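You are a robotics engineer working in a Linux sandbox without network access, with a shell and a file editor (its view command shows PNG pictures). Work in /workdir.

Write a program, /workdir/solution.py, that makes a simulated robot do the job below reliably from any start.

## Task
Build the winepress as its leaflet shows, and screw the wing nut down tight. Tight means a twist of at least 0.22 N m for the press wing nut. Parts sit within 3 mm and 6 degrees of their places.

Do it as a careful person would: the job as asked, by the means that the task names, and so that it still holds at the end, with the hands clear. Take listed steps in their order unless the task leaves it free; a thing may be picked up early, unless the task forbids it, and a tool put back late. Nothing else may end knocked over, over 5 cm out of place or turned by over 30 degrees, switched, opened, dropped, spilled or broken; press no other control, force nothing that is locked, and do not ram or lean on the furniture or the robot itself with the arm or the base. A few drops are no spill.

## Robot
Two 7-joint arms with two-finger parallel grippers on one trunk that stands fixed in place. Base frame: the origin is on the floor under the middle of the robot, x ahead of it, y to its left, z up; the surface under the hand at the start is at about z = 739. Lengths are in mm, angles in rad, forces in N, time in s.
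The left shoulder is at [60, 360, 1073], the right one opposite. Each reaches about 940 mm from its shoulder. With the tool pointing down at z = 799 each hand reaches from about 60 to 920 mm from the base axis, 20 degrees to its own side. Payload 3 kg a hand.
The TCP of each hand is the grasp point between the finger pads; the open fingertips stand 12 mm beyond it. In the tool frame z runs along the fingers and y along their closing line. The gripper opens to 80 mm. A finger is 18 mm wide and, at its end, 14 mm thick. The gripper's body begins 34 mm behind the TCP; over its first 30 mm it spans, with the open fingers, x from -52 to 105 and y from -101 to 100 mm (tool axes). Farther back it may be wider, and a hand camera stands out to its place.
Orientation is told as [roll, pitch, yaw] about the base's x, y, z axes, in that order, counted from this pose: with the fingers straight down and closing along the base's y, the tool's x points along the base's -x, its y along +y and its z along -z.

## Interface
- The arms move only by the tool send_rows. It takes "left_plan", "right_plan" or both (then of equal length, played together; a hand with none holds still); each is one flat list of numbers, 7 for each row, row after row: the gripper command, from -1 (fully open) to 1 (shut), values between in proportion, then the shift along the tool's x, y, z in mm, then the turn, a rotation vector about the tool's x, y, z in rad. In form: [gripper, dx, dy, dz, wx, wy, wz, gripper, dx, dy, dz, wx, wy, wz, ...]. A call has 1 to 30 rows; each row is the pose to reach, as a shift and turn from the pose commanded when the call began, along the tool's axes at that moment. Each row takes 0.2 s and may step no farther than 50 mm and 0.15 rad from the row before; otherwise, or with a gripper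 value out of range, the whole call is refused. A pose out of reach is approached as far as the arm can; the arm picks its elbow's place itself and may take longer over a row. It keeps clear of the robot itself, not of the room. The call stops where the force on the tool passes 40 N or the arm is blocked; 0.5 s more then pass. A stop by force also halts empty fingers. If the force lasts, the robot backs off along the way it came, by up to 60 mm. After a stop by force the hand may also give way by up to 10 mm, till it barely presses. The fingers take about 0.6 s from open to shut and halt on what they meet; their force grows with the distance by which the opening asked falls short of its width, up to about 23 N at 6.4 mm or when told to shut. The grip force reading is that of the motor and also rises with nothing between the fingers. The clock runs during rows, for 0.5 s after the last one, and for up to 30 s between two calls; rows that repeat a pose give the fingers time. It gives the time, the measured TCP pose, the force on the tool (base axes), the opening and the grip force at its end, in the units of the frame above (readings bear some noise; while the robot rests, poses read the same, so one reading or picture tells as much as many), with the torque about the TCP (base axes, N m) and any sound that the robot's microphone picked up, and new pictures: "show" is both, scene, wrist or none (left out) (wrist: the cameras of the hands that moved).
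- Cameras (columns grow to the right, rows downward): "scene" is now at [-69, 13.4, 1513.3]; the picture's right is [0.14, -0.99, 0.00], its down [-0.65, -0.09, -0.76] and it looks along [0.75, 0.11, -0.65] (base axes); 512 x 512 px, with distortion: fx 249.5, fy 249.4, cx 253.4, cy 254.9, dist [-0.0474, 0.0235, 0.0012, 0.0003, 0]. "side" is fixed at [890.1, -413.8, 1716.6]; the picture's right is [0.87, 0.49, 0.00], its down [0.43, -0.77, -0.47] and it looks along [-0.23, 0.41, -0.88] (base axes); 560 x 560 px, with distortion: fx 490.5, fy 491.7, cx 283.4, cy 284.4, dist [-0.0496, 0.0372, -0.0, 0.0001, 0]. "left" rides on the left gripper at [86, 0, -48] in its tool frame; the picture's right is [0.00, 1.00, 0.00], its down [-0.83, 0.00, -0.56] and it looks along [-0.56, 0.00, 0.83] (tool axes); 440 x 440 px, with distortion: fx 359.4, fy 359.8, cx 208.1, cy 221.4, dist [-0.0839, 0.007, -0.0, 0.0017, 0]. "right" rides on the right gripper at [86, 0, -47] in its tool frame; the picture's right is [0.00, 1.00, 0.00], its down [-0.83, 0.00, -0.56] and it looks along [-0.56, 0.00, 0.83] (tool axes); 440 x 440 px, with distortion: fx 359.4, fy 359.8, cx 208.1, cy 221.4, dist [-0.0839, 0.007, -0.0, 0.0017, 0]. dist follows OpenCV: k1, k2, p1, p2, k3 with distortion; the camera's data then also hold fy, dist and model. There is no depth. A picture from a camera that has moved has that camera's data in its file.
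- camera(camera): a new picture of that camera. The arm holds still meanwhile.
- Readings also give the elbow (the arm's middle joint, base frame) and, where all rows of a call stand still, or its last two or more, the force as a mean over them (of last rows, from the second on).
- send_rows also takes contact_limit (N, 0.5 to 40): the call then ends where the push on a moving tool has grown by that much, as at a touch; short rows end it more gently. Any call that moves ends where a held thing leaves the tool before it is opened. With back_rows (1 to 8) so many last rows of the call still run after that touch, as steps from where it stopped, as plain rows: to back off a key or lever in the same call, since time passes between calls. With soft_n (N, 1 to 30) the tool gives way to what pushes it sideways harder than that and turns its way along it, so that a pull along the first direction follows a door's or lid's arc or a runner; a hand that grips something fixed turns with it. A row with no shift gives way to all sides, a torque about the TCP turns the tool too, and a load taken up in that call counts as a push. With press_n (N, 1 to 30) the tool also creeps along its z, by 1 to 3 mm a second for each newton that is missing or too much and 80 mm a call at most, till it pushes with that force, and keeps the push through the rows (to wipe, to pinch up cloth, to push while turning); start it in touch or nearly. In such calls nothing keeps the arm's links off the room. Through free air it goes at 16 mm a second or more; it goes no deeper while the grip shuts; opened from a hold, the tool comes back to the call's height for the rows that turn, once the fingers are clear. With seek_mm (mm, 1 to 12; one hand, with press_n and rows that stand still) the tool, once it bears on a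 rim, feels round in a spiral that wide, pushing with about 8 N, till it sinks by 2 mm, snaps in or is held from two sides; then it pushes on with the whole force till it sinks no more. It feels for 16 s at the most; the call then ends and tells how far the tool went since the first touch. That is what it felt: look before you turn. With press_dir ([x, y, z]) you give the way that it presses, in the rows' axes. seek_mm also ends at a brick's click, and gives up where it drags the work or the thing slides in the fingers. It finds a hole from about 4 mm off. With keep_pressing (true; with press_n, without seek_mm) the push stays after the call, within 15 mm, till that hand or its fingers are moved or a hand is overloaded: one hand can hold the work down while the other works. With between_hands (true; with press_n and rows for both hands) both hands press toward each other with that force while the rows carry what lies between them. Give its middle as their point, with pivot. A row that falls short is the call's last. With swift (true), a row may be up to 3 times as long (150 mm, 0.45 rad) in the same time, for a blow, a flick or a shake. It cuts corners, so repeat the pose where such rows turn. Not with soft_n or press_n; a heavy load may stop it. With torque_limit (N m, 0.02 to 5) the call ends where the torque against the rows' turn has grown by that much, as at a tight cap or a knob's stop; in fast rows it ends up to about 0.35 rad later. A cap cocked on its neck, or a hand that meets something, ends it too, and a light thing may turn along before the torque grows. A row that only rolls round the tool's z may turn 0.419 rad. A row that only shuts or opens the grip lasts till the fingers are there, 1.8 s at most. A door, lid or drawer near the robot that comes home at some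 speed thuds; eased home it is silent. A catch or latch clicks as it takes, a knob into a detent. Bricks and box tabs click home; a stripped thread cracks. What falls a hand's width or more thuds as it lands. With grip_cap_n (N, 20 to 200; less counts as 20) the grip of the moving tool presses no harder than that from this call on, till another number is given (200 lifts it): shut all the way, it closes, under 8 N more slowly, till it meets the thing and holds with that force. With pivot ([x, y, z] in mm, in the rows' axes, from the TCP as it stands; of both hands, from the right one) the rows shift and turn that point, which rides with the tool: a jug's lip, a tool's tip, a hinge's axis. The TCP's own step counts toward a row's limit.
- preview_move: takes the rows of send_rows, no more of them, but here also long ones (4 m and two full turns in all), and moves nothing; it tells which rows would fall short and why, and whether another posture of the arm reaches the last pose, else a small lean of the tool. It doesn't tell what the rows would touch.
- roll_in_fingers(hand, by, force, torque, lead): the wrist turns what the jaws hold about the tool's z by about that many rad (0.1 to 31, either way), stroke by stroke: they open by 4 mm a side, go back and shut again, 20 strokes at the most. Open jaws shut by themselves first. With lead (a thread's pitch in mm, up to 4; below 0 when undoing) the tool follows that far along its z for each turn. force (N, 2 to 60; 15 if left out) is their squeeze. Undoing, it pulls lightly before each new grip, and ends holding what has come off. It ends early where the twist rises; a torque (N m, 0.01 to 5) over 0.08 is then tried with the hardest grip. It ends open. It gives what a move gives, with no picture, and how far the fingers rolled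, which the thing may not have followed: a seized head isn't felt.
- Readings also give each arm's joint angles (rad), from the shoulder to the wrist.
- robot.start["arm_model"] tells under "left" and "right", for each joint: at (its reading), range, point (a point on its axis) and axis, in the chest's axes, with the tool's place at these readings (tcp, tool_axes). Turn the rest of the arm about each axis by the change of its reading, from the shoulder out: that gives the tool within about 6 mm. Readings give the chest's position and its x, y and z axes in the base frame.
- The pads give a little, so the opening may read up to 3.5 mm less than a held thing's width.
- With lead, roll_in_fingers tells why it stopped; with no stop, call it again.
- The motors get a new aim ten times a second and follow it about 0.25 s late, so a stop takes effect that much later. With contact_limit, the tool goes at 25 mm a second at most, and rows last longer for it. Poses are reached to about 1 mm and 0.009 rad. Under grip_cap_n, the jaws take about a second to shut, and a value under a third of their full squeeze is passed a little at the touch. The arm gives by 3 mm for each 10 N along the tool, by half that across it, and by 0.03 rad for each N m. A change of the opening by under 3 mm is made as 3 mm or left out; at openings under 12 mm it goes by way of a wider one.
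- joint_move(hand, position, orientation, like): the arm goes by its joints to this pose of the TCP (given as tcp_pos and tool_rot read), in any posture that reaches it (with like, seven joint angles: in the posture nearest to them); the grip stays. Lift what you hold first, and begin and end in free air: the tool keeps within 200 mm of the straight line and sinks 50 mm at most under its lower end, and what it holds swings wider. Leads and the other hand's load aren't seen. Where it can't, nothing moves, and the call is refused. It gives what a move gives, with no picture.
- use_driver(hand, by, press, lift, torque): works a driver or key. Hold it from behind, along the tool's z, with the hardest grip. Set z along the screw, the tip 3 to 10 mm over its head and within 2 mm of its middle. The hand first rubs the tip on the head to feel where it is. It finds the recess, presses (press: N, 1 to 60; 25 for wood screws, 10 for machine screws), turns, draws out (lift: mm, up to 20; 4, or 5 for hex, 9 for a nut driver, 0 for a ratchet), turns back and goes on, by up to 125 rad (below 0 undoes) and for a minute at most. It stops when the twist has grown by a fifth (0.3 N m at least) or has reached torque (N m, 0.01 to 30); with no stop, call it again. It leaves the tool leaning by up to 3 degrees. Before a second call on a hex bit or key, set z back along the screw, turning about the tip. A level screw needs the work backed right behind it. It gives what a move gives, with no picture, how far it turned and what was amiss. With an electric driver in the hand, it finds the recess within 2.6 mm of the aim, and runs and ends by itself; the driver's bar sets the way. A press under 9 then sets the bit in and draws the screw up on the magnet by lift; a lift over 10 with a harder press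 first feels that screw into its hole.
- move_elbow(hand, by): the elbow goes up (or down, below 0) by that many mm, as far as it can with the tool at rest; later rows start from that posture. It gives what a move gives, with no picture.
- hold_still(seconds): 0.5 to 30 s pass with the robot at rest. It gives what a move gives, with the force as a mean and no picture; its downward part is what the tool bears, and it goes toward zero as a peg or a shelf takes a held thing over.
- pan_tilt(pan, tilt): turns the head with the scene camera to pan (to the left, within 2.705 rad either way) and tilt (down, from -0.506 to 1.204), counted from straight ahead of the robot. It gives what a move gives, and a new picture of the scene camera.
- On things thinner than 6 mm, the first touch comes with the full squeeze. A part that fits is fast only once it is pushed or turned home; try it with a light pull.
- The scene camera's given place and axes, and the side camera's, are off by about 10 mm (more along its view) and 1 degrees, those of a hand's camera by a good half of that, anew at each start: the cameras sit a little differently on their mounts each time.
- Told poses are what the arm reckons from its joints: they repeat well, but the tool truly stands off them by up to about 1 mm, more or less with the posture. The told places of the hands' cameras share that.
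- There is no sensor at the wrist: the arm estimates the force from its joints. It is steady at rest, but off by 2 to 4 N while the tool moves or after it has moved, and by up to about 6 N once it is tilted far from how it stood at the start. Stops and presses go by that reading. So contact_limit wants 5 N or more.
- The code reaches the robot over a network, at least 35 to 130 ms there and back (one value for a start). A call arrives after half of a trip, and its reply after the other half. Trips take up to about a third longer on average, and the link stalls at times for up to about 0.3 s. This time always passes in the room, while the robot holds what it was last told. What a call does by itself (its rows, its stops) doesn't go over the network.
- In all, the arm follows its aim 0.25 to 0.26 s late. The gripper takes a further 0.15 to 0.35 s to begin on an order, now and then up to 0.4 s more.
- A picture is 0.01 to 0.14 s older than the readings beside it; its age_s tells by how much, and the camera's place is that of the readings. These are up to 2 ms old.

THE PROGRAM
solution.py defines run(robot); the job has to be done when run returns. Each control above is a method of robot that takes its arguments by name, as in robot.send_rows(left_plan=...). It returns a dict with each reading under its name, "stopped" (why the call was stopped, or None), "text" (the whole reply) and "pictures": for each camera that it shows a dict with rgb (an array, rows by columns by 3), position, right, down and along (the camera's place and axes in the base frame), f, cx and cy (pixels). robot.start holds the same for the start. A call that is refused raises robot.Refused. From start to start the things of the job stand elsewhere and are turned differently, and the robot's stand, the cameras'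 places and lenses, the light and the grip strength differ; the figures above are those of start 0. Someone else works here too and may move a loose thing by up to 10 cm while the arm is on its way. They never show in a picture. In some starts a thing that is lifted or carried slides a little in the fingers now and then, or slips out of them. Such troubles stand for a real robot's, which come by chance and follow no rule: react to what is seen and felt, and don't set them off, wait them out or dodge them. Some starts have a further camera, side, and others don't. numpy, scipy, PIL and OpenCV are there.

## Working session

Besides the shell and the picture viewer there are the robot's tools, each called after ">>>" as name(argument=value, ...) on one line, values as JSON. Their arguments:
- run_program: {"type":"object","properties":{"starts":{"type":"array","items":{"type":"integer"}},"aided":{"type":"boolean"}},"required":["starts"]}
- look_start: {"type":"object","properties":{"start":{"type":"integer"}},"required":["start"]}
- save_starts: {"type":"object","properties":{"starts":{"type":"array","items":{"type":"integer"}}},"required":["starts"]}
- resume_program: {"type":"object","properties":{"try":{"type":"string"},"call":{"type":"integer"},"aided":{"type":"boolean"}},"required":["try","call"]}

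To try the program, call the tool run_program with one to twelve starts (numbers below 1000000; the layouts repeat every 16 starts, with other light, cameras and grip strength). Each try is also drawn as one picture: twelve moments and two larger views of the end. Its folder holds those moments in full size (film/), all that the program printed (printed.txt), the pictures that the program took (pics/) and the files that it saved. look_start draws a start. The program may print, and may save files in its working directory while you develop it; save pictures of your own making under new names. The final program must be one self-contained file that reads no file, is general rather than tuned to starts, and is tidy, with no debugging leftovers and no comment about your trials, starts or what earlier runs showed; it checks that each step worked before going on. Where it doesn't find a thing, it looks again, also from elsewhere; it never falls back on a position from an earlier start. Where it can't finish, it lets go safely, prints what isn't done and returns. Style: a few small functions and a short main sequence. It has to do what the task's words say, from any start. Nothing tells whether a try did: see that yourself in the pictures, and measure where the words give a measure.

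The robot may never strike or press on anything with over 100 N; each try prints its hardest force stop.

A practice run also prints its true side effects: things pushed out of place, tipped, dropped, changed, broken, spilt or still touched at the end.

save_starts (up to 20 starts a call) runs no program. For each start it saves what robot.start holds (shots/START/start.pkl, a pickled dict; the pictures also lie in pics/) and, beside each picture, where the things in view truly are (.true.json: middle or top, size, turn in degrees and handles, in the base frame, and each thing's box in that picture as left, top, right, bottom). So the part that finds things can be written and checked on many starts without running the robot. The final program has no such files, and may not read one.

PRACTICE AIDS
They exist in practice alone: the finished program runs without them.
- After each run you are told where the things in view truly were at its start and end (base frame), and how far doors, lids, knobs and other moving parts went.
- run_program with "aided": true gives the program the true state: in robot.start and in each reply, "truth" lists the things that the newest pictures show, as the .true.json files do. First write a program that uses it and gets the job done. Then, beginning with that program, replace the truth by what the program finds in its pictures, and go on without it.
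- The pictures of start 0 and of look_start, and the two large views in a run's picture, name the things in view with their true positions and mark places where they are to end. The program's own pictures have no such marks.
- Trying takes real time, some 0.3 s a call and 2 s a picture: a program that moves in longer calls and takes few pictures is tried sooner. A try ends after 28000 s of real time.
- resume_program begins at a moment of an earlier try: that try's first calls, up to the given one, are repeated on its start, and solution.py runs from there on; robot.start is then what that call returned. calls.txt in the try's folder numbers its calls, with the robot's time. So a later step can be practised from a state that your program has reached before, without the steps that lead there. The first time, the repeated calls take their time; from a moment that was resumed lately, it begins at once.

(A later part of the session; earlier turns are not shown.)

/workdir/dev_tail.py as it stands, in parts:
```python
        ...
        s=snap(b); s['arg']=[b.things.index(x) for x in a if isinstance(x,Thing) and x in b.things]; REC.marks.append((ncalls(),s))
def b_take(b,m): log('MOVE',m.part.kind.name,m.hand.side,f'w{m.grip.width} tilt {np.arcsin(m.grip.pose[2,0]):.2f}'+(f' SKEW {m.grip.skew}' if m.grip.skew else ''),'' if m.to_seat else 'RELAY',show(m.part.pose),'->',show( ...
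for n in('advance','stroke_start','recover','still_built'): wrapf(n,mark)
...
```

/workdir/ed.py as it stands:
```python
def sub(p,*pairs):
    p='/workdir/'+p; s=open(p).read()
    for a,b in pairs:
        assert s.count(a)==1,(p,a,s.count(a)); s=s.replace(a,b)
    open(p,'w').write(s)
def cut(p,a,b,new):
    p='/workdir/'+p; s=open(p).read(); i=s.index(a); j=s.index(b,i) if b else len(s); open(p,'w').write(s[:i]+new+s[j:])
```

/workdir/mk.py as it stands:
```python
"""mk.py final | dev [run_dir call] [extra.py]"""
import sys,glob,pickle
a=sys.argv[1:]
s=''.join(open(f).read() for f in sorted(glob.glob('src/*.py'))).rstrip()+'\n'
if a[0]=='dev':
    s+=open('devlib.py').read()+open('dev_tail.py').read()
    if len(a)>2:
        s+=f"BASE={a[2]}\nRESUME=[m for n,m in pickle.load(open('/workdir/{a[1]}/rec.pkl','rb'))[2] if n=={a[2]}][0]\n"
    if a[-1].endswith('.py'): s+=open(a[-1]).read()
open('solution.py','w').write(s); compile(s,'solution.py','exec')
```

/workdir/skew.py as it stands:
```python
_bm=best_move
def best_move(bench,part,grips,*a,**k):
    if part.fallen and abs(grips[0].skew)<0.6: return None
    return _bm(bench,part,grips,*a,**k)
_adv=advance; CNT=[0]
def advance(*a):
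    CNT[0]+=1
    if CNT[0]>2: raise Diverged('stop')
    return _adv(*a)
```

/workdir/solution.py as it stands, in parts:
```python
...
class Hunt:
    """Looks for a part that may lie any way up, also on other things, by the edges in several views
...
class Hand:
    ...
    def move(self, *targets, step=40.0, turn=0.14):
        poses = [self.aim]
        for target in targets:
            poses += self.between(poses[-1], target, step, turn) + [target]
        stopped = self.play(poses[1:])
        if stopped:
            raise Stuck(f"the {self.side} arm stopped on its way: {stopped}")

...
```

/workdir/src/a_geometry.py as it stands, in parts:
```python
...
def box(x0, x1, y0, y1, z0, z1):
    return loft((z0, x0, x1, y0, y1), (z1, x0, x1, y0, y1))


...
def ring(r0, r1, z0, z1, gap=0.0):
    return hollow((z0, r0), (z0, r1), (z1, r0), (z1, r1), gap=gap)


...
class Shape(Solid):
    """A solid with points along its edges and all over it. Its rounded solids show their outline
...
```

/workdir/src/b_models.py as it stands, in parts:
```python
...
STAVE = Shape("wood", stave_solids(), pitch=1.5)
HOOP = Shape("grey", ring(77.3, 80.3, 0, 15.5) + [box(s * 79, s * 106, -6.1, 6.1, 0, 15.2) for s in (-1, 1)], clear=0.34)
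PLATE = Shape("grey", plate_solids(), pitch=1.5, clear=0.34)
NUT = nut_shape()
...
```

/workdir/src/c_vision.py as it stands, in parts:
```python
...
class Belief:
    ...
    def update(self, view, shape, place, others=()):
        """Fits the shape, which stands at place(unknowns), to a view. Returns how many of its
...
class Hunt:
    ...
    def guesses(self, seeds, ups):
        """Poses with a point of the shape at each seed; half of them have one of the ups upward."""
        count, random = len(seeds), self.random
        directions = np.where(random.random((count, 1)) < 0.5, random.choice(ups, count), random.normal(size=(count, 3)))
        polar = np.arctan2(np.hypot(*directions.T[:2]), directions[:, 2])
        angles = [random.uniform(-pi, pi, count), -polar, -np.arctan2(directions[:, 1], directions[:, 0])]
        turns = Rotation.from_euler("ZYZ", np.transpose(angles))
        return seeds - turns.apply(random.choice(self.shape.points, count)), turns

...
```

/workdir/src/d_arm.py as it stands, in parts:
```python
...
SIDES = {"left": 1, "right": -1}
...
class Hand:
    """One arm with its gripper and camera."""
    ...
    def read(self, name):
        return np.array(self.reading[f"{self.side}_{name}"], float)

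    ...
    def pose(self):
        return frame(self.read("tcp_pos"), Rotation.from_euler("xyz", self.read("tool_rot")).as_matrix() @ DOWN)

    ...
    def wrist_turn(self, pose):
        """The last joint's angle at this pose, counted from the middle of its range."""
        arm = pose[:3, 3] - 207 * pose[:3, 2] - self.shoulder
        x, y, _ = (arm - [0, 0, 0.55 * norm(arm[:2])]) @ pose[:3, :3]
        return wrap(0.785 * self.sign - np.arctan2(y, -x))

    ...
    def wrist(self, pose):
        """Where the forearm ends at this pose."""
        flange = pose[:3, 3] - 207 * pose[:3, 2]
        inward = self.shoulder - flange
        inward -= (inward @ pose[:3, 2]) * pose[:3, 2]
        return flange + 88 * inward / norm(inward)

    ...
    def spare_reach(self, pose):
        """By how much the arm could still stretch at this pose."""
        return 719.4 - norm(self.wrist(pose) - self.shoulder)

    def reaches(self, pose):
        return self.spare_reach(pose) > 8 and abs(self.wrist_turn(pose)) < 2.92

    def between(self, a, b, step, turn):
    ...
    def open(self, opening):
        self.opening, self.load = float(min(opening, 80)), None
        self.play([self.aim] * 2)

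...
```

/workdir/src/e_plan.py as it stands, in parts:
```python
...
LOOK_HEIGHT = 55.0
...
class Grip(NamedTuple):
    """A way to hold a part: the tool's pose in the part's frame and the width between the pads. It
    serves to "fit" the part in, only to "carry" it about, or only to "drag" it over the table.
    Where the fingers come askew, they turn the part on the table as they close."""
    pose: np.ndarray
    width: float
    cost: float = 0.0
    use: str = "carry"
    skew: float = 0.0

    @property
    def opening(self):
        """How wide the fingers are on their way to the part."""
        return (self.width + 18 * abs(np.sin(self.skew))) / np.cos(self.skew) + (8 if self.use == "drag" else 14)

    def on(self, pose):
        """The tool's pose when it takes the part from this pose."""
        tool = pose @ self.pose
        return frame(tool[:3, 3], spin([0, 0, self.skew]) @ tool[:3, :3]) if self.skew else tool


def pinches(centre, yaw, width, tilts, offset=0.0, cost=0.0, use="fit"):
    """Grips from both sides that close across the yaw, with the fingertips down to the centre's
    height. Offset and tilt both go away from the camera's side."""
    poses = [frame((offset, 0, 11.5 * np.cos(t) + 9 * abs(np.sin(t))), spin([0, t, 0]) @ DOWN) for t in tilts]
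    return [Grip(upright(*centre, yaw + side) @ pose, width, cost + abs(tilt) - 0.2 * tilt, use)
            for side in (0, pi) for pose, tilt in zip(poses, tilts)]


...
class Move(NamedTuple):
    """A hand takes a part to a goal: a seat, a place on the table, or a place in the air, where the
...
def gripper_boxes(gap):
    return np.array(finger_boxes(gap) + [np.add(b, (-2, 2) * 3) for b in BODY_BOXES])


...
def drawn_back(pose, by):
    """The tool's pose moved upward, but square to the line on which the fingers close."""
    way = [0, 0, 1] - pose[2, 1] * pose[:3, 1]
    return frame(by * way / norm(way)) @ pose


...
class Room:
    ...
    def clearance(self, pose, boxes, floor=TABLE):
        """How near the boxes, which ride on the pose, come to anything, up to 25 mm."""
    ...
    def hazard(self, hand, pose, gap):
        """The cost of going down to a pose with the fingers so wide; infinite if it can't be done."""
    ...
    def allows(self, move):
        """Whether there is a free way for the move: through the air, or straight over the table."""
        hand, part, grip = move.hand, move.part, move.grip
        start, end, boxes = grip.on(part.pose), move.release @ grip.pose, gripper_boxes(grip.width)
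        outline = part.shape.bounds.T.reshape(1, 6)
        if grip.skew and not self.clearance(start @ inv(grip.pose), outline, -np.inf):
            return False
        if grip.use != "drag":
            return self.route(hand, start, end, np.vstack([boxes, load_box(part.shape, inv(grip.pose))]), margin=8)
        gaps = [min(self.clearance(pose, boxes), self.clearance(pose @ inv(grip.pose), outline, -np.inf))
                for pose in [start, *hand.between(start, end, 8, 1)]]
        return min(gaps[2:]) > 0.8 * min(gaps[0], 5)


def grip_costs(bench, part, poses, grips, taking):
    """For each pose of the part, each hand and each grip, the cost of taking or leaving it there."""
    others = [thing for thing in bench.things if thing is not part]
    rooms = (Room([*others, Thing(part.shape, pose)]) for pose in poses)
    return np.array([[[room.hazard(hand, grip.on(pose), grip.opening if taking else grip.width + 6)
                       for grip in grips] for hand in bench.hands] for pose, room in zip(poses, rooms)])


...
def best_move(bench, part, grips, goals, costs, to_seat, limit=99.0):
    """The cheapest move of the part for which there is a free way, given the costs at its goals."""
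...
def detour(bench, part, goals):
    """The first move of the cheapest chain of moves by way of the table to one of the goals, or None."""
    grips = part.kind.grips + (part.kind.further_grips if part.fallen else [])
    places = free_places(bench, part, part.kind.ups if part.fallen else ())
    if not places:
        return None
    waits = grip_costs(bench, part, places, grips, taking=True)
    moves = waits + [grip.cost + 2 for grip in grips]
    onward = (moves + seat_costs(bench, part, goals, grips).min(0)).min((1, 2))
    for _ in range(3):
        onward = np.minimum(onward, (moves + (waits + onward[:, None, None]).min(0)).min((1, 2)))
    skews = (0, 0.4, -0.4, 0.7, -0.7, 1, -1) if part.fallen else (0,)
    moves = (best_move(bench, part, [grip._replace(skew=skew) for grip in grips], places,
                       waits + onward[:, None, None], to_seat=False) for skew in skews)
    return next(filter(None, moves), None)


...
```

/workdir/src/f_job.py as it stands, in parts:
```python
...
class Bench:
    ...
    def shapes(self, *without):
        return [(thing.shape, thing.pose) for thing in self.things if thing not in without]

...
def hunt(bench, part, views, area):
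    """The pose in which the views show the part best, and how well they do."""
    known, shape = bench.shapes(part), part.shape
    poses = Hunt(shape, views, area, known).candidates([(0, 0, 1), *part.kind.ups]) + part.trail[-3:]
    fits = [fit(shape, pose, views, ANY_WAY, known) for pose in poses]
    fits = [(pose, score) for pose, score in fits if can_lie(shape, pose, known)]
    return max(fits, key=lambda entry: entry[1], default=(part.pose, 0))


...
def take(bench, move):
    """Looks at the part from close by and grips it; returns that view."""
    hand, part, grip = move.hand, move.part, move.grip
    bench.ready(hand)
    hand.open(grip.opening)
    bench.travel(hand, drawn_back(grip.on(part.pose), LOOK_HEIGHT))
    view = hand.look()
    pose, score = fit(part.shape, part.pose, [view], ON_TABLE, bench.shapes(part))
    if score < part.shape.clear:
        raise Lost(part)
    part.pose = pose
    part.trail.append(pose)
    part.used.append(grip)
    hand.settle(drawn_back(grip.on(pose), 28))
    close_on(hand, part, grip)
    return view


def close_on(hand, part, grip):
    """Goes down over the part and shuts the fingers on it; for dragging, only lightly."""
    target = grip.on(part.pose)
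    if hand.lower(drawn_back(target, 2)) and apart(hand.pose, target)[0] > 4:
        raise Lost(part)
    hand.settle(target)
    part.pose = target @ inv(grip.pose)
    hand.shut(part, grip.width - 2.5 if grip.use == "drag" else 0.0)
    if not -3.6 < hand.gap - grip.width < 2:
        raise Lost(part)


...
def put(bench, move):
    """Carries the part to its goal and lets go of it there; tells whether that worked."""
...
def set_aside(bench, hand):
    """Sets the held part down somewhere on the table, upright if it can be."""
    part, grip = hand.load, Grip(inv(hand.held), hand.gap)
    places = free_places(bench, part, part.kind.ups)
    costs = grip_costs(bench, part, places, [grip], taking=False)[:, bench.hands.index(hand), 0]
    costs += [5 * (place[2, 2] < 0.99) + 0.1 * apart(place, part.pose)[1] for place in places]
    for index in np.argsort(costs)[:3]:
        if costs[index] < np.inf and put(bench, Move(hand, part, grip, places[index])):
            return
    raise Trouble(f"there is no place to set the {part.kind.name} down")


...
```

>>> resume_program(try="029_start57", call=282, aided=true)

```text
start 57: the program ran to its end; ended at 532 s after 82 calls; force stops 0; side effects: none; picture: runs/031_start57/film.png
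truly, at the start (base frame, mm): press stave middle [599.0, 305.0, 798.0], turned -13.0 degrees; press stave middle [648.0, 294.0, 798.0], turned -13.0 degrees; press stave middle [697.0, 283.0, 798.0], turned -13.0 degrees; press stave middle [746.0, 272.0, 798.0], turned -13.0 degrees; press stave middle [795.0, 261.0, 798.0], turned -13.0 degrees; press stave middle [628.0, -81.0, 798.0], turned -5.0 degrees; press stave middle [678.0, -85.0, 798.0], turned -5.0 degrees; press stave middle [728.0, -90.0, 798.0], turned -5.0 degrees; press stave middle [778.0, -94.0, 798.0], turned -5.0 degrees; press stave middle [828.0, -98.0, 798.0], turned -5.0 degrees; press hoop middle [645.0, 471.0, 747.0], turned 9.0 degrees; half moon board middle [583.0, -228.0, 756.0], turned -97.0 degrees; half moon board middle [682.0, -258.0, 756.0], turned -107.0 degrees; notched press block middle [746.0, -168.0, 754.0], turned 5.0 degrees; notched press block middle [838.0, -226.0, 754.0], turned -7.0 degrees; notched press block middle [804.0, -278.0, 754.0], turned 5.0 degrees
truly, at the end (base frame, mm): press stave middle [599.0, 305.0, 798.0], turned -13.0 degrees; press stave middle [648.0, 294.0, 798.0], turned -13.0 degrees; press stave middle [697.0, 283.0, 798.0], turned -13.0 degrees; press stave middle [746.0, 272.0, 798.0], turned -13.0 degrees; press stave middle [795.0, 261.0, 798.0], turned -13.0 degrees; press stave middle [628.0, -81.0, 798.0], turned -5.0 degrees; press stave middle [678.0, -85.0, 798.0], turned -5.0 degrees; press stave middle [728.0, -90.0, 798.0], turned -5.0 degrees; press stave middle [778.0, -94.0, 798.0], turned -5.0 degrees; press stave middle [828.0, -98.0, 798.0], turned -5.0 degrees; press hoop middle [645.0, 471.0, 747.0], turned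 9.0 degrees; half moon board middle [690.0, 100.0, 812.0], turned 90.0 degrees; half moon board middle [750.0, 100.0, 812.0], turned -90.0 degrees; notched press block middle [746.0, 100.0, 864.0], turned 90.0 degrees; notched press block middle [720.0, 126.0, 839.0], turned 0.0 degrees; notched press block middle [694.0, 101.0, 864.0], turned 90.0 degrees
```

```bash
cd /workdir && cut -c1-170 runs/031_start57/log.txt; python mk.py dev runs/024_start27 759 skew.py
```

```text
 282 MOVE block right w30 tilt 0.50 RELAY [744.3 -167.1 739.0 y5 l-0.0,0.0] -> [604.3 -167.1 739.0 y5 l-0.0,0.0]
 288    fit BLOCK 0.96 (0.8 0.3 -1.2) (0.0 0.0 -0.1)
 300    gap 29.1 force 17.2
 306    fit BLOCK 0.95 (-0.8 -0.3 -0.7) (-0.0 0.5 0.0)
 306    stands [604.9 -167.0 737.6 y5 l-0.1,0.2] ([606.0, -167.0, 754.0], 5.0, 0)
 306 MOVE block left w20.2 tilt 0.30  [604.9 -167.0 737.6 y5 l-0.1,0.2] -> [746.3 99.6 848.8 y90 l-0.0,-0.0]
 315    fit BLOCK 0.95 (0.5 -0.8 0.3) (0.0 -0.0 0.3)
 323    gap 19.8 force 43.8
 332    fit PRESS 0.76 (0.3 0.2 0.2) (0.0 -0.0 0.0)
 332    held 0.84 (0.2 0.4 -0.5) (-0.0 0.2 0.0)
 338    set_in -0.6
 343    fit PRESS 0.86 (0.3 0.3 0.1) (-0.0 -0.0 -0.0)
 343    fit BLOCK 0.93 (0.2 -0.2 -1.0) (-0.0 0.1 0.1)
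 343    stands [26.3 -0.2 109.0 y90 l-0.0,0.1] ([746.0, 100.0, 864.0], 90.0, 0)
 364    fit PRESS 0.87 (0.3 0.8 -0.1) (0.0 0.0 0.0)
 364    fit PRESS 0.85 (0.2 0.3 -0.2) (0.0 -0.0 0.0)
 364    fit PRESS 0.86 (0.2 0.0 -0.1) (0.0 -0.0 0.0)
 364    fit PRESS 0.89 (-0.0 0.1 -0.0) (-0.0 -0.0 -0.0)
 364    checked bo79/82 bo78/75 bl82/79 bl85/82 bl80/78 bl88/84
 364 DIVERGED stop
```

>>> resume_program(try="024_start27", call=759, aided=true)

```text
start 27: the program ran to its end; ended at 1324 s after 143 calls; force stops 0; side effects: none; picture: runs/032_start27/film.png
truly, at the start (base frame, mm): press stave middle [610.0, 266.0, 798.0], turned -1.0 degrees; press stave middle [660.0, 265.0, 798.0], turned -1.0 degrees; press stave middle [710.0, 264.0, 798.0], turned -1.0 degrees; press stave middle [759.0, 263.0, 798.0], turned -1.0 degrees; press stave middle [809.0, 262.0, 798.0], turned -1.0 degrees; press stave middle [662.0, -59.0, 798.0], turned -9.0 degrees; press stave middle [711.0, -66.0, 798.0], turned -9.0 degrees; press stave middle [761.0, -74.0, 798.0], turned -9.0 degrees; press stave middle [810.0, -82.0, 798.0], turned -9.0 degrees; press stave middle [860.0, -89.0, 798.0], turned -9.0 degrees; press hoop middle [669.0, 474.0, 747.0], turned 9.0 degrees; half moon board middle [587.0, -242.0, 756.0], turned -82.0 degrees; half moon board middle [702.0, -227.0, 756.0], turned -86.0 degrees; notched press block middle [857.0, -177.0, 754.0], turned -7.0 degrees; notched press block middle [842.0, -236.0, 754.0], turned 4.0 degrees; notched press block middle [793.0, -285.0, 754.0], turned 0.0 degrees
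truly, at the end (base frame, mm): press stave middle [629.0, -240.0, 788.0], turned 0.0 degrees; press stave middle [776.0, 59.0, 844.0], turned -36.0 degrees; press stave middle [789.0, 100.0, 844.0], turned 0.0 degrees; press stave middle [741.0, 165.0, 844.0], turned 72.0 degrees; press stave middle [699.0, 166.0, 844.0], turned -72.0 degrees; press stave middle [776.0, 140.0, 844.0], turned 36.0 degrees; press stave middle [665.0, 141.0, 844.0], turned -36.0 degrees; press stave middle [651.0, 100.0, 844.0], turned 0.0 degrees; press stave middle [664.0, 59.0, 844.0], turned 36.0 degrees; press stave middle [741.0, 34.0, 844.0], turned 108.0 degrees; press hoop middle [669.0, 474.0, 747.0], turned 9.0 degrees; half moon board middle [691.0, 100.0, 812.0], turned 90.0 degrees; half moon board middle [750.0, 101.0, 812.0], turned -90.0 degrees; notched press block middle [747.0, 100.0, 864.0], turned -90.0 degrees; notched press block middle [720.0, 126.0, 839.0], turned 0.0 degrees; notched press block middle [720.0, 74.0, 839.0], turned 0.0 degrees
The winepress is not finished: the left arm stopped on its way: it fell short.
```

```bash
cd /workdir && cut -c1-170 runs/032_start27/log.txt
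```

```text
 781    fit PRESS 0.81 (0.0 0.3 0.2) (0.0 0.0 0.0)
 781    fit PRESS 0.80 (-0.1 0.0 0.3) (-0.0 -0.0 -0.0)
 781    fit PRESS 0.82 (-0.0 -0.1 0.1) (-0.0 -0.0 -0.0)
 781    fit PRESS 0.82 (0.2 0.2 0.1) (0.0 0.0 0.0)
 781    checked bo bo bl68/69 bl72/71 bl81/82 bl84/83
 781 MOVE stave left w34 tilt -0.70 SKEW 0.7 RELAY [532.9 292.0 742.2 y-91 l-83.5,1.2] -> [590.0 0.0 739.0 y180 l0.0,0.0]
 788    fit STAVE 0.82 (0.8 0.2 1.2) (0.1 0.0 0.1)
 800 SLIPPED stopped in row 1 (left hand): the held thing left the tool; the commanded pose is now the measured one [535.0 375.5 758.1 y130 l105.1,87.4] 0.0
 824 HUNT stave 4 0.78 [562.3 271.9 742.6 y90 l-84.0,-3.5] 13
 824 RELOCATED (560.3 320.6 747.7) [([559.0, 320.0, 749.0], 92.0, 84)] []
 824 MOVE stave left w34 tilt -0.87 SKEW -0.7 RELAY [562.3 271.9 742.6 y90 l-84.0,-3.5] -> [590.0 0.0 739.0 y0 l0.0,0.0]
 831    fit STAVE 0.77 (-0.3 -0.5 0.5) (0.0 -0.0 -0.1)
 836    gap 33.3 force 33.6
 845 HELD unseen 0.34 (0.0 0.0 0.0) (-0.0 -0.0 0.0)
 846    play left dict_keys(['contact_limit']) stopped in row 3 (left hand): the force on the tool changed by as much as w err (0.7 -0.3 20.1) F (-2.7 2.9 -1.7) z 838.5
 846 NOT IN 16.1
 847 ASIDE
 855 HELD unseen 0.25 (0.0 0.0 0.0) (-0.0 -0.0 0.0)
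 858 HELD unseen 0.24 (0.0 0.0 0.0) (-0.0 -0.0 0.0)
 861 HELD unseen 0.26 (0.0 0.0 0.0) (-0.0 -0.0 0.0)
 862    play left dict_keys(['contact_limit']) stopped in row 3 (left hand): the force on the tool changed by as much as w err (-1.7 -0.0 20.0) F (-1.9 2.2 -2.5) z 838.4
 862 NOT IN 15.9
 866    play left dict_keys([]) it fell short err (0.1 -0.4 30.0) F (-4.0 0.6 -3.3) z 892.4
 866 EMPTY_HANDS Stuck('the left arm stopped on its way: it fell short')
 866 ASIDE
 874 HELD unseen 0.30 (0.0 0.0 0.0) (-0.0 -0.0 0.0)
 875    play left dict_keys(['contact_limit']) stopped in row 3 (left hand): the force on the tool changed by as much as w err (0.3 -0.6 18.4) F (-2.5 1.0 -2.4) z 836.8
 875 NOT IN 14.4
 879    play left dict_keys([]) it fell short err (-0.6 1.1 32.3) F (-1.0 3.4 -1.4) z 894.7
 879 EMPTY_HANDS None
 879 ASIDE
 887 HELD 0.72 (10.8 -4.9 7.7) (1.5 -0.5 -2.5)
 890    held 0.80 (0.1 -0.2 0.3) (0.0 -0.2 -0.2)
 893    held 0.83 (-0.0 -0.8 -0.0) (0.5 -0.1 -0.4)
 894    set_in -0.0
 899    fit STAVE 0.84 (-1.0 0.1 0.1) (-0.1 -0.2 -0.1)
 899    stands [629.0 -239.9 739.1 y-0 l-0.1,-0.2] ([629.0, -240.0, 788.0], 0.0, 0)
```

```bash
cd /workdir && sed -n '/^ *86[3-6]/p;/^ *87[6-9]/p' runs/032_start27/calls.txt | cut -c1-260; cat devlib.py | head -60
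```

```text
863 1267.4 s send_rows
864 1269.0 s send_rows
865 1271.9 s send_rows
866 1273.2 s send_rows
876 1288.0 s send_rows
877 1289.6 s send_rows
878 1292.6 s send_rows
879 1293.7 s send_rows
import pickle, cv2, numpy as np, time
class Recorder:
    """Wraps the robot; keeps every call and reply."""
    def __init__(s,robot):
        s._r=robot; s.start=robot.start; s.Refused=robot.Refused; s.calls=[]; s.marks=[]
    def __getattr__(s,name):
        f=getattr(s._r,name)
        def g(**kw):
            try: rep=f(**kw)
            except s.Refused as e:
                s.calls.append((name,kw,('refused',str(e)))); raise
            s.calls.append((name,kw,pack(rep))); return rep
        return g
    def save(s,path='rec.pkl'): pickle.dump((pack(s.start),s.calls,s.marks),open(path,'wb'))
def pack(rep):
    rep=dict(rep)
    if rep.get('pictures'): rep['pictures']={c:{**p,'rgb':cv2.imencode('.png',np.ascontiguousarray(p['rgb']))[1]} for c,p in rep['pictures'].items()}
    return rep
def unpack(rep):
    rep=dict(rep)
    if rep.get('pictures'): rep['pictures']={c:{**p,'rgb':cv2.imdecode(p['rgb'],1)} for c,p in rep['pictures'].items()}
    return rep
class Diverged(BaseException): pass
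class Player:
    class Refused(Exception): pass
    def __init__(s,path,at=0):
        st,s.calls,s.marks=pickle.load(open(path,'rb')); s.start=unpack(st); s.i=at
    def __getattr__(s,name):
        def g(**kw):
            if s.i>=len(s.calls) or s.calls[s.i][0]!=name: raise Diverged(f'call {s.i+1}: {name}')
            rep=s.calls[s.i][2]; s.i+=1
            if isinstance(rep,tuple): raise s.Refused(rep[1])
            return unpack(rep)
        return g
```

```bash
cd /workdir && python - <<'E'
import pickle
st,calls,marks=pickle.load(open('runs/032_start27/rec.pkl','rb'))
for i,(n,kw,r) in enumerate(calls):
    k=i+1+759
    if k in (797,798,799,800,864,865,866,878,879):
        print(k,n,len(kw.get('left_plan',[]))//7,[round(v,2) for v in kw.get('left_plan',[])[-7:]]); print(r['text'][:700].replace('\n',' | ')); print()
E
```

```text
797 send_rows 2 [-0.84, 0.07, -0.05, 0.36, 0.0, 0.0, 0.0]
t: 1149.1 | left_tcp_pos: [534.2, 375.5, 758.4] | left_tool_rot: [-0.016, 0.76, 2.246] | left_force: [-3.9, 0.5, -1.9] | left_torque: [0.17, -0.22, -0.01] | left_finger_gap: 73.6 | left_grip_force: 0.0 | left_joint angles: [0.007, 0.49, -0.152, 2.396, 1.857, 0.714, 0.38] | left_elbow: [281.2, 371.0, 1312.9] | right_tcp_pos: [432.8, -470.6, 1060.5] | right_tool_rot: [-0.005, -0.004, 0.005] | right_force: [-1.8, -0.7, 0.2] | right_torque: [0.08, -0.29, -0.13] | right_finger_gap: 16.0 | right_grip_force: 0.1 | right_joint angles: [-0.955, -0.59, 0.621, 2.571, 0.368, 1.093, -0.597] | right_elbow: [30.0, -234.1, 1372.8] | left joints allow a turn about the tool's z of: [4.014, -1.745] | chest position: [0.0, -0.2, 1073.0] | chest axe

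798 send_rows 2 [-0.84, 0.14, -0.1, 0.34, -0.0, -0.0, -0.0]
t: 1150.1 | left_tcp_pos: [535.5, 374.5, 758.3] | left_tool_rot: [-0.016, 0.76, 2.246] | left_force: [-3.3, 1.2, -2.0] | left_torque: [0.09, -0.11, -0.05] | left_finger_gap: 73.6 | left_grip_force: 0.0 | left_joint angles: [0.009, 0.49, -0.15, 2.395, 1.859, 0.714, 0.382] | left_elbow: [281.2, 370.0, 1312.8] | right_tcp_pos: [432.8, -470.6, 1060.5] | right_tool_rot: [-0.005, -0.004, 0.005] | right_force: [-1.8, -0.6, 0.2] | right_torque: [0.06, -0.29, -0.13] | right_finger_gap: 16.0 | right_grip_force: 0.1 | right_joint angles: [-0.955, -0.59, 0.621, 2.571, 0.368, 1.093, -0.597] | right_elbow: [30.0, -234.1, 1372.8] | left joints allow a turn about the tool's z of: [4.014, -1.745] | chest position: [0.0, -0.2, 1073.0] | chest axe

799 send_rows 2 [-0.84, -0.51, 0.13, -0.36, -0.0, -0.0, -0.0]
t: 1151.0 | left_tcp_pos: [534.3, 375.5, 758.4] | left_tool_rot: [-0.006, 0.754, 2.253] | left_force: [-3.9, 0.6, -2.1] | left_torque: [0.17, -0.27, 0.07] | left_finger_gap: 73.6 | left_grip_force: 0.0 | left_joint angles: [0.009, 0.49, -0.15, 2.395, 1.847, 0.71, 0.394] | left_elbow: [281.0, 371.0, 1314.0] | right_tcp_pos: [432.8, -470.6, 1060.5] | right_tool_rot: [-0.005, -0.004, 0.005] | right_force: [-1.9, -0.6, 0.2] | right_torque: [0.06, -0.29, -0.13] | right_finger_gap: 16.0 | right_grip_force: 0.0 | right_joint angles: [-0.955, -0.59, 0.621, 2.571, 0.368, 1.093, -0.597] | right_elbow: [30.0, -234.1, 1372.8] | left joints allow a turn about the tool's z of: [4.014, -1.571] | chest position: [0.0, -0.2, 1073.0] | chest axes

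800 send_rows 2 [1.0, 0.0, 0.0, 0.0, -0.0, 0.0, -0.0]
t: 1152.3 | left_tcp_pos: [535.0, 375.5, 758.1] | left_tool_rot: [-0.005, 0.756, 2.257] | left_force: [-4.3, 0.6, -1.7] | left_mean force: [-3.79, 0.96, -1.3] | left_torque: [0.07, -0.36, -0.08] | left_finger_gap: 0.0 | left_grip_force: 26.6 | left_joint angles: [0.007, 0.492, -0.15, 2.393, 1.85, 0.712, 0.394] | left_elbow: [280.9, 370.9, 1312.8] | right_tcp_pos: [432.7, -470.6, 1060.6] | right_tool_rot: [-0.005, -0.004, 0.005] | right_force: [-1.9, -0.6, 0.2] | right_mean force: [-1.86, -0.61, 0.16] | right_torque: [0.06, -0.3, -0.13] | right_finger_gap: 16.0 | right_grip_force: 0.1 | right_joint angles: [-0.955, -0.59, 0.621, 2.571, 0.368, 1.093, -0.597] | right_elbow: [30.0, -234.1, 1372.8] | left joints allow a turn about th

864 send_rows 5 [1.0, -64.1, -0.11, -54.29, 0.0, -0.0, 0.0]
t: 1269.0 | left_tcp_pos: [623.5, -239.7, 946.7] | left_tool_rot: [-0.002, -0.868, -0.004] | left_force: [-2.6, 2.0, -3.4] | left_torque: [0.02, -0.34, -0.45] | left_finger_gap: 33.1 | left_grip_force: 33.3 | left_joint angles: [1.662, 1.344, -1.22, 1.354, 0.665, 0.538, 0.789] | left_elbow: [109.1, 40.3, 1115.9] | right_tcp_pos: [432.9, -470.6, 1060.5] | right_tool_rot: [-0.005, -0.003, 0.005] | right_force: [-0.8, -0.9, 0.1] | right_torque: [0.09, -0.07, -0.16] | right_finger_gap: 16.0 | right_grip_force: 0.0 | right_joint angles: [-0.951, -0.588, 0.618, 2.571, 0.367, 1.093, -0.595] | right_elbow: [29.9, -234.9, 1373.0] | left joints allow a turn about the tool's z of: [5.236, -1.396] | chest position: [0.0, -0.2, 1073.0] | che

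865 send_rows 12 [1.0, 25.31, 419.87, -30.69, -0.0, -0.0, -0.0]
t: 1271.9 | left_tcp_pos: [584.0, 179.1, 946.2] | left_tool_rot: [-0.002, -0.868, -0.002] | left_force: [-3.4, 1.1, -1.7] | left_torque: [0.04, -0.2, -0.41] | left_finger_gap: 33.1 | left_grip_force: 33.4 | left_joint angles: [1.264, 0.361, -0.75, 2.581, 0.492, -0.496, 0.108] | left_elbow: [165.2, 216.9, 1347.0] | right_tcp_pos: [433.0, -470.4, 1060.5] | right_tool_rot: [-0.005, -0.003, 0.005] | right_force: [-0.9, -1.3, 0.2] | right_torque: [0.15, 0.0, -0.13] | right_finger_gap: 16.0 | right_grip_force: 0.0 | right_joint angles: [-0.951, -0.588, 0.618, 2.571, 0.367, 1.093, -0.593] | right_elbow: [29.9, -234.9, 1373.0] | left joints allow a turn about the tool's z of: [5.061, -2.269] | chest position: [0.0, -0.2, 1073.0] | chest

866 send_rows 5 [1.0, 64.24, 0.1, 54.13, -0.0, -0.0, 0.0]
t: 1273.2 | left_tcp_pos: [583.8, 179.4, 892.4] | left_tool_rot: [-0.003, -0.866, 0.003] | left_force: [-4.0, 0.6, -3.3] | left_torque: [0.05, -0.37, -0.51] | left_finger_gap: 33.1 | left_grip_force: 33.5 | left_joint angles: [1.354, 0.642, -0.934, 2.578, 0.047, -0.572, 0.675] | left_elbow: [174.1, 151.0, 1296.8] | left hand out of reach, approached as far as the arm can: row 3 (row 3: joint 6 at its end (1 is at the shoulder); short by 9.0 mm and 0.0 rad) | right_tcp_pos: [432.8, -470.7, 1060.6] | right_tool_rot: [-0.005, -0.003, 0.003] | right_force: [-0.8, -0.5, -0.2] | right_torque: [-0.07, -0.07, -0.08] | right_finger_gap: 16.0 | right_grip_force: 0.1 | right_joint angles: [-0.951, -0.588, 0.618, 2.571, 0.365, 1.093, 

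878 send_rows 12 [1.0, 27.04, 420.53, -30.86, 0.0, 0.0, -0.0]
t: 1292.6 | left_tcp_pos: [583.8, 180.7, 946.5] | left_tool_rot: [0.003, -0.871, -0.004] | left_force: [-3.8, 2.5, -3.4] | left_torque: [-0.09, -0.23, -0.46] | left_finger_gap: 33.1 | left_grip_force: 33.6 | left_joint angles: [1.524, 0.494, -1.108, 2.615, 0.091, -0.463, 0.545] | left_elbow: [142.0, 182.0, 1334.0] | right_tcp_pos: [432.9, -470.4, 1060.5] | right_tool_rot: [-0.005, -0.003, 0.005] | right_force: [-0.6, -0.5, -1.0] | right_torque: [0.15, -0.1, -0.08] | right_finger_gap: 16.0 | right_grip_force: 0.0 | right_joint angles: [-0.951, -0.588, 0.618, 2.571, 0.365, 1.093, -0.593] | right_elbow: [29.9, -234.9, 1373.0] | left joints allow a turn about the tool's z of: [5.061, -2.269] | chest position: [0.0, -0.1, 1073.0] | c

879 send_rows 5 [1.0, 64.24, 0.1, 54.13, -0.0, -0.0, 0.0]
t: 1293.7 | left_tcp_pos: [583.1, 180.9, 894.7] | left_tool_rot: [0.003, -0.872, -0.004] | left_force: [-1.0, 3.4, -1.4] | left_torque: [-0.09, 0.08, -0.53] | left_finger_gap: 33.1 | left_grip_force: 33.8 | left_joint angles: [1.351, 0.63, -0.923, 2.583, 0.073, -0.579, 0.642] | left_elbow: [174.1, 152.9, 1298.9] | left hand out of reach, approached as far as the arm can: row 3 (row 3: joint 6 at its end (1 is at the shoulder); short by 12.0 mm and 0.0 rad) | right_tcp_pos: [432.9, -470.5, 1060.5] | right_tool_rot: [-0.007, -0.004, 0.004] | right_force: [-0.5, -0.6, -1.2] | right_torque: [0.09, -0.01, -0.11] | right_finger_gap: 16.0 | right_grip_force: 0.1 | right_joint angles: [-0.949, -0.588, 0.618, 2.571, 0.365, 1.093, -
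```

```bash
cd /workdir && python - <<'E'
from ed import *
sub('src/d_arm.py',('''    def reaches(self, pose):
        return self.spare_reach(pose) > 8 and abs(self.wrist_turn(pose)) < 2.92
''','''    def wrist_bend(self, pose):
        """How far the tool is bent down from the line of the forearm when the elbow is up."""
        arm = self.wrist(pose) - self.shoulder
        corner = np.arccos(min(1, (norm(arm) + 47624 / norm(arm)) / 785.6)) + 0.21
        outward = np.arctan2(arm[:2] @ pose[:2, 2] / norm(arm[:2]), -pose[2, 2])
        return np.arctan2(norm(arm[:2]), -arm[2]) - corner - outward

    def reaches(self, pose):
        return self.spare_reach(pose) > 8 and abs(self.wrist_turn(pose)) < 2.92 and self.wrist_bend(pose) > -0.5
'''))
E
python mk.py dev; head -30 devtools.py; cat > j6.py <<'E'
import pickle,glob,sys,numpy as np
src=''.join(open(f).read() for f in sorted(glob.glob('src/*.py'))); exec(src)
class R: pass
rows=[]
for run in sorted(glob.glob('runs/029_*')+glob.glob('runs/028_*')+glob.glob('runs/032_*')+glob.glob('runs/024_*')):
    try: st,calls,marks=pickle.load(open(run+'/rec.pkl','rb'))
    except Exception as e: continue
    r=R(); r.start=st; H=[Hand(r,s) for s in SIDES]
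    for i,(n,kw,rep) in enumerate(calls):
        if n!='send_rows' or isinstance(rep,tuple): continue
        for h in H:
            if h.side+'_plan' in kw:
                h.reading.update(rep); q=h.read('joint angles'); b=h.wrist_bend(h.pose)
                if b<-0.1 or q[5]<-0.1: rows.append((run[5:],i+1,h.side,round(b,2),q[5],q[4],q[2],h.pose[:3,3].round(),'at its end' in rep['text']))
rows.sort(key=lambda r:min(r[3],r[4]))
print(len(rows))
for r in rows[:70:2]: print(*r)
E
python j6.py
```

```text
import pickle,glob,time,json,sys,os
import numpy as np, cv2
exec(''.join(open(f).read() for f in sorted(glob.glob('/workdir/src/*.py'))))
from devlib import *
from mont import mont
np.set_printoptions(precision=3,suppress=True,linewidth=170)
def load_views(run):
    st,calls,marks=pickle.load(open(f'{run}/rec.pkl','rb'))
    class R: start=unpack(st)
    H={s:Hand(R,s) for s in SIDES}; out=[]
    for i,(name,kw,rep) in enumerate(calls):
        if isinstance(rep,tuple): continue
        rep=unpack(rep)
        for h in H.values(): h.reading.update(rep)
        if name=='camera':
            p=rep['pictures'][kw['camera']]; v=View(p,H[kw['camera']]); v.rgb=p['rgb']; v.call=i+1; out.append(v)
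    return H,out
def draw(v,items,scale=2,crop=None,gamma=.7):
    im=cv2.resize((255*(v.rgb[:,:,::-1]/255.)**gamma).astype(np.uint8),None,fx=scale,fy=scale,interpolation=cv2.INTER_CUBIC); pts=[np.zeros((0,2))]
    for s,T in items:
        k=v.visible(s,T,[o for o in items if o[1] is not T])
        uv=(v.pixels(apply(T,s.points[k]))+.5)*scale-.5; pts.append(uv)
        for p in uv: cv2.circle(im,tuple(np.round(p*8).astype(int)),5,(255,255,0),-1,cv2.LINE_AA,3)
    if crop:
        P=np.vstack(pts); c=P.mean(0).astype(int) if len(P) else np.array([0,0]); c=np.clip(c,crop//2,len(im)-crop//2); im=im[c[1]-crop//2:c[1]+crop//2,c[0]-crop//2:c[0]+crop//2]
    return im[::-1,::-1].copy()
def show(T):
    y,l=yaw_and_lean(T[:3,:3]); return f'[{T[0,3]:.1f} {T[1,3]:.1f} {T[2,3]:.1f} yaw {np.degrees(y):.1f} lean {np.degrees(l[0]):.1f},{np.degrees(l[1]):.1f}]'
def truth(s):
    th={}
66
032_start27 120 left -0.65 -0.579 0.073 -0.923 [583. 181. 895.] True
032_start27 108 left -0.52 -0.468 0.08 -1.086 [584. 180. 940.] False
032_start27 121 left -0.52 -0.464 0.119 -1.084 [583. 181. 943.] False
032_start27 87 left -0.44 -0.353 1.199 -0.583 [584.  -0. 838.] False
032_start27 38 left -0.42 0.714 1.857 -0.152 [534. 376. 758.] False
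032_start27 41 left -0.41 0.712 1.85 -0.15 [535. 376. 758.] False
032_start27 35 left -0.4 0.721 1.84 -0.152 [534. 376. 760.] False
032_start27 37 left -0.4 0.712 1.847 -0.152 [534. 376. 758.] False
032_start27 88 left -0.4 -0.272 1.272 -0.686 [583.  -1. 862.] False
032_start27 80 left -0.38 -0.225 1.204 -0.766 [583.  -0. 875.] False
032_start27 32 left -0.37 0.691 1.808 -0.157 [535. 375. 786.] False
032_start27 43 left -0.37 0.698 1.81 -0.152 [535. 375. 778.] False
032_start27 31 left -0.36 0.695 1.798 -0.157 [534. 375. 786.] False
032_start27 26 left -0.3 0.679 1.744 -0.164 [533. 375. 811.] False
032_start27 44 left -0.29 0.675 1.733 -0.157 [535. 376. 813.] False
032_start27 46 left -0.29 0.675 1.731 -0.157 [535. 376. 813.] False
024_start24 247 left -0.24 -0.201 -0.85 -0.635 [566. -12. 761.] False
024_start24 249 left -0.23 -0.197 -0.86 -0.621 [566. -11. 761.] False
024_start27 778 left -0.23 -0.101 0.963 -0.698 [585.  -0. 824.] False
028_start44 194 left -0.22 -0.161 0.293 -1.897 [ 594.   17. 1009.] False
024_start24 250 left -0.21 -0.157 -0.885 -0.595 [566. -11. 781.] False
024_start24 244 left -0.2 -0.15 -0.876 -0.607 [564. -11. 787.] False
024_start27 779 left -0.2 -0.061 0.953 -0.761 [586.  -0. 844.] False
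024_start24 243 left -0.19 -0.134 -0.88 -0.579 [565. -11. 789.] False
028_start44 190 left -0.19 -0.129 0.307 -1.752 [ 583.   34. 1027.] False
028_start44 192 left -0.19 -0.129 0.3 -1.744 [ 582.   35. 1028.] False
029_start56 1109 right -0.19 -0.075 1.082 1.211 [ 586.    4. 1014.] False
028_start49 310 right -0.18 -0.119 -0.265 1.061 [ 606.    6. 1013.] False
028_start49 298 right -0.17 -0.12 -0.264 1.059 [ 606.    6. 1013.] False
028_start49 311 right -0.15 -0.091 -0.29 1.22 [ 594.  -12. 1032.] False
024_start24 240 left -0.14 -0.073 -0.887 -0.525 [567. -11. 815.] False
024_start27 783 left -0.14 0.01 0.922 -0.878 [586.  -0. 879.] False
028_start44 185 left -0.13 -0.063 0.311 -1.571 [ 570.   50. 1044.] False
```

```bash
cd /workdir && python - <<'E'
from ed import *
import re
cut('src/e_plan.py','''    serves to "fit" the part in''','def pinches(','''    serves to "fit" the part in, only to "carry" it about, or only to "drag" it over the table."""
    pose: np.ndarray
    width: float
    cost: float = 0.0
    use: str = "carry"

    @property
    def opening(self):
        """How wide the fingers are on their way to the part."""
        return self.width + (8 if self.use == "drag" else 14)


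''')
sub('src/e_plan.py',
('''        start, end, boxes = grip.on(part.pose), move.release @ grip.pose, gripper_boxes(grip.width)
        outline = part.shape.bounds.T.reshape(1, 6)
        if grip.skew and not self.clearance(start @ inv(grip.pose), outline, -np.inf):
            return False
''','''        start, end, boxes = part.pose @ grip.pose, move.release @ grip.pose, gripper_boxes(grip.width)
'''),
('''        gaps = [min(self.clearance(pose, boxes), self.clearance(pose @ inv''','''        outline = part.shape.bounds.T.reshape(1, 6)
        gaps = [min(self.clearance(pose, boxes), self.clearance(pose @ inv'''),
('room.hazard(hand, grip.on(pose), ','room.hazard(hand, pose @ grip.pose, '),
('''    skews = (0, 0.4, -0.4, 0.7, -0.7, 1, -1) if part.fallen else (0,)
    moves = (best_move(bench, part, [grip._replace(skew=skew) for grip in grips], places,
                       waits + onward[:, None, None], to_seat=False) for skew in skews)
    return next(filter(None, moves), None)
''','''    return best_move(bench, part, grips, places, waits + onward[:, None, None], to_seat=False)
'''))
sub('src/f_job.py',
('drawn_back(grip.on(part.pose), LOOK_HEIGHT)','drawn_back(part.pose @ grip.pose, LOOK_HEIGHT)'),
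('drawn_back(grip.on(pose), 28)','drawn_back(pose @ grip.pose, 28)'),
('target = grip.on(part.pose)','target = part.pose @ grip.pose'),
('''        if costs[index] < np.inf and put(bench, Move(hand, part, grip, places[index])):
            return
''','''        with suppress(Stuck):
            if costs[index] < np.inf and put(bench, Move(hand, part, grip, places[index])):
                return
'''),
('''    known, shape = bench.shapes(part), part.shape
    poses = Hunt(''','''    if not views:
        return part.pose, 0
    known, shape = bench.shapes(part), part.shape
    poses = Hunt('''))
sub('dev_tail.py',("+(f' SKEW {m.grip.skew}' if m.grip.skew else '')",""))
E
grep -n "\.on(\|skew" src/*.py; awk 'length>120{print FILENAME":"FNR": "length}' src/*.py; python mk.py final; python -m pyflakes solution.py 2>&1 | head; python - <<'E'
import ast,re
s=open('/workdir/solution.py').read()
t=ast.parse(s)
names=set()
for n in ast.walk(t):
    if isinstance(n,(ast.FunctionDef,ast.ClassDef)): names.add(n.name)
for n in t.body:
    if isinstance(n,ast.Assign):
        for x in ast.walk(n.targets[0]):
            if isinstance(x,ast.Name): names.add(x.id)
print([n for n in names if len(re.findall(r'\b'+n+r'\b',s))<2])
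E
```

```text
src/f_job.py:423:        raise Trouble("the hoop is askew and out of reach")
src/b_models.py:76: 121
src/c_vision.py:302: 121
python3.13: No module named pyflakes
['run']
```

```bash
cd /workdir && python - <<'E'
from ed import *
sub('src/b_models.py',('''HOOP = Shape("grey", ring(77.3, 80.3, 0, 15.5) + [box(s * 79, s * 106, -6.1, 6.1, 0, 15.2) for s in (-1, 1)], clear=0.34)
''','''LUGS = [box(side * 79, side * 106, -6.1, 6.1, 0, 15.2) for side in (-1, 1)]
HOOP = Shape("grey", ring(77.3, 80.3, 0, 15.5) + LUGS, clear=0.34)
'''))
sub('src/c_vision.py',('''        directions = np.where(random.random((count, 1)) < 0.5, random.choice(ups, count), random.normal(size=(count, 3)))
''','''        at_rest = random.random((count, 1)) < 0.5
        directions = np.where(at_rest, random.choice(ups, count), random.normal(size=(count, 3)))
'''))
E
python mk.py dev; nproc; free -g | head -2
```

```text
2
               total        used        free      shared  buff/cache   available
Mem:               3           0           2           0           1           3
```

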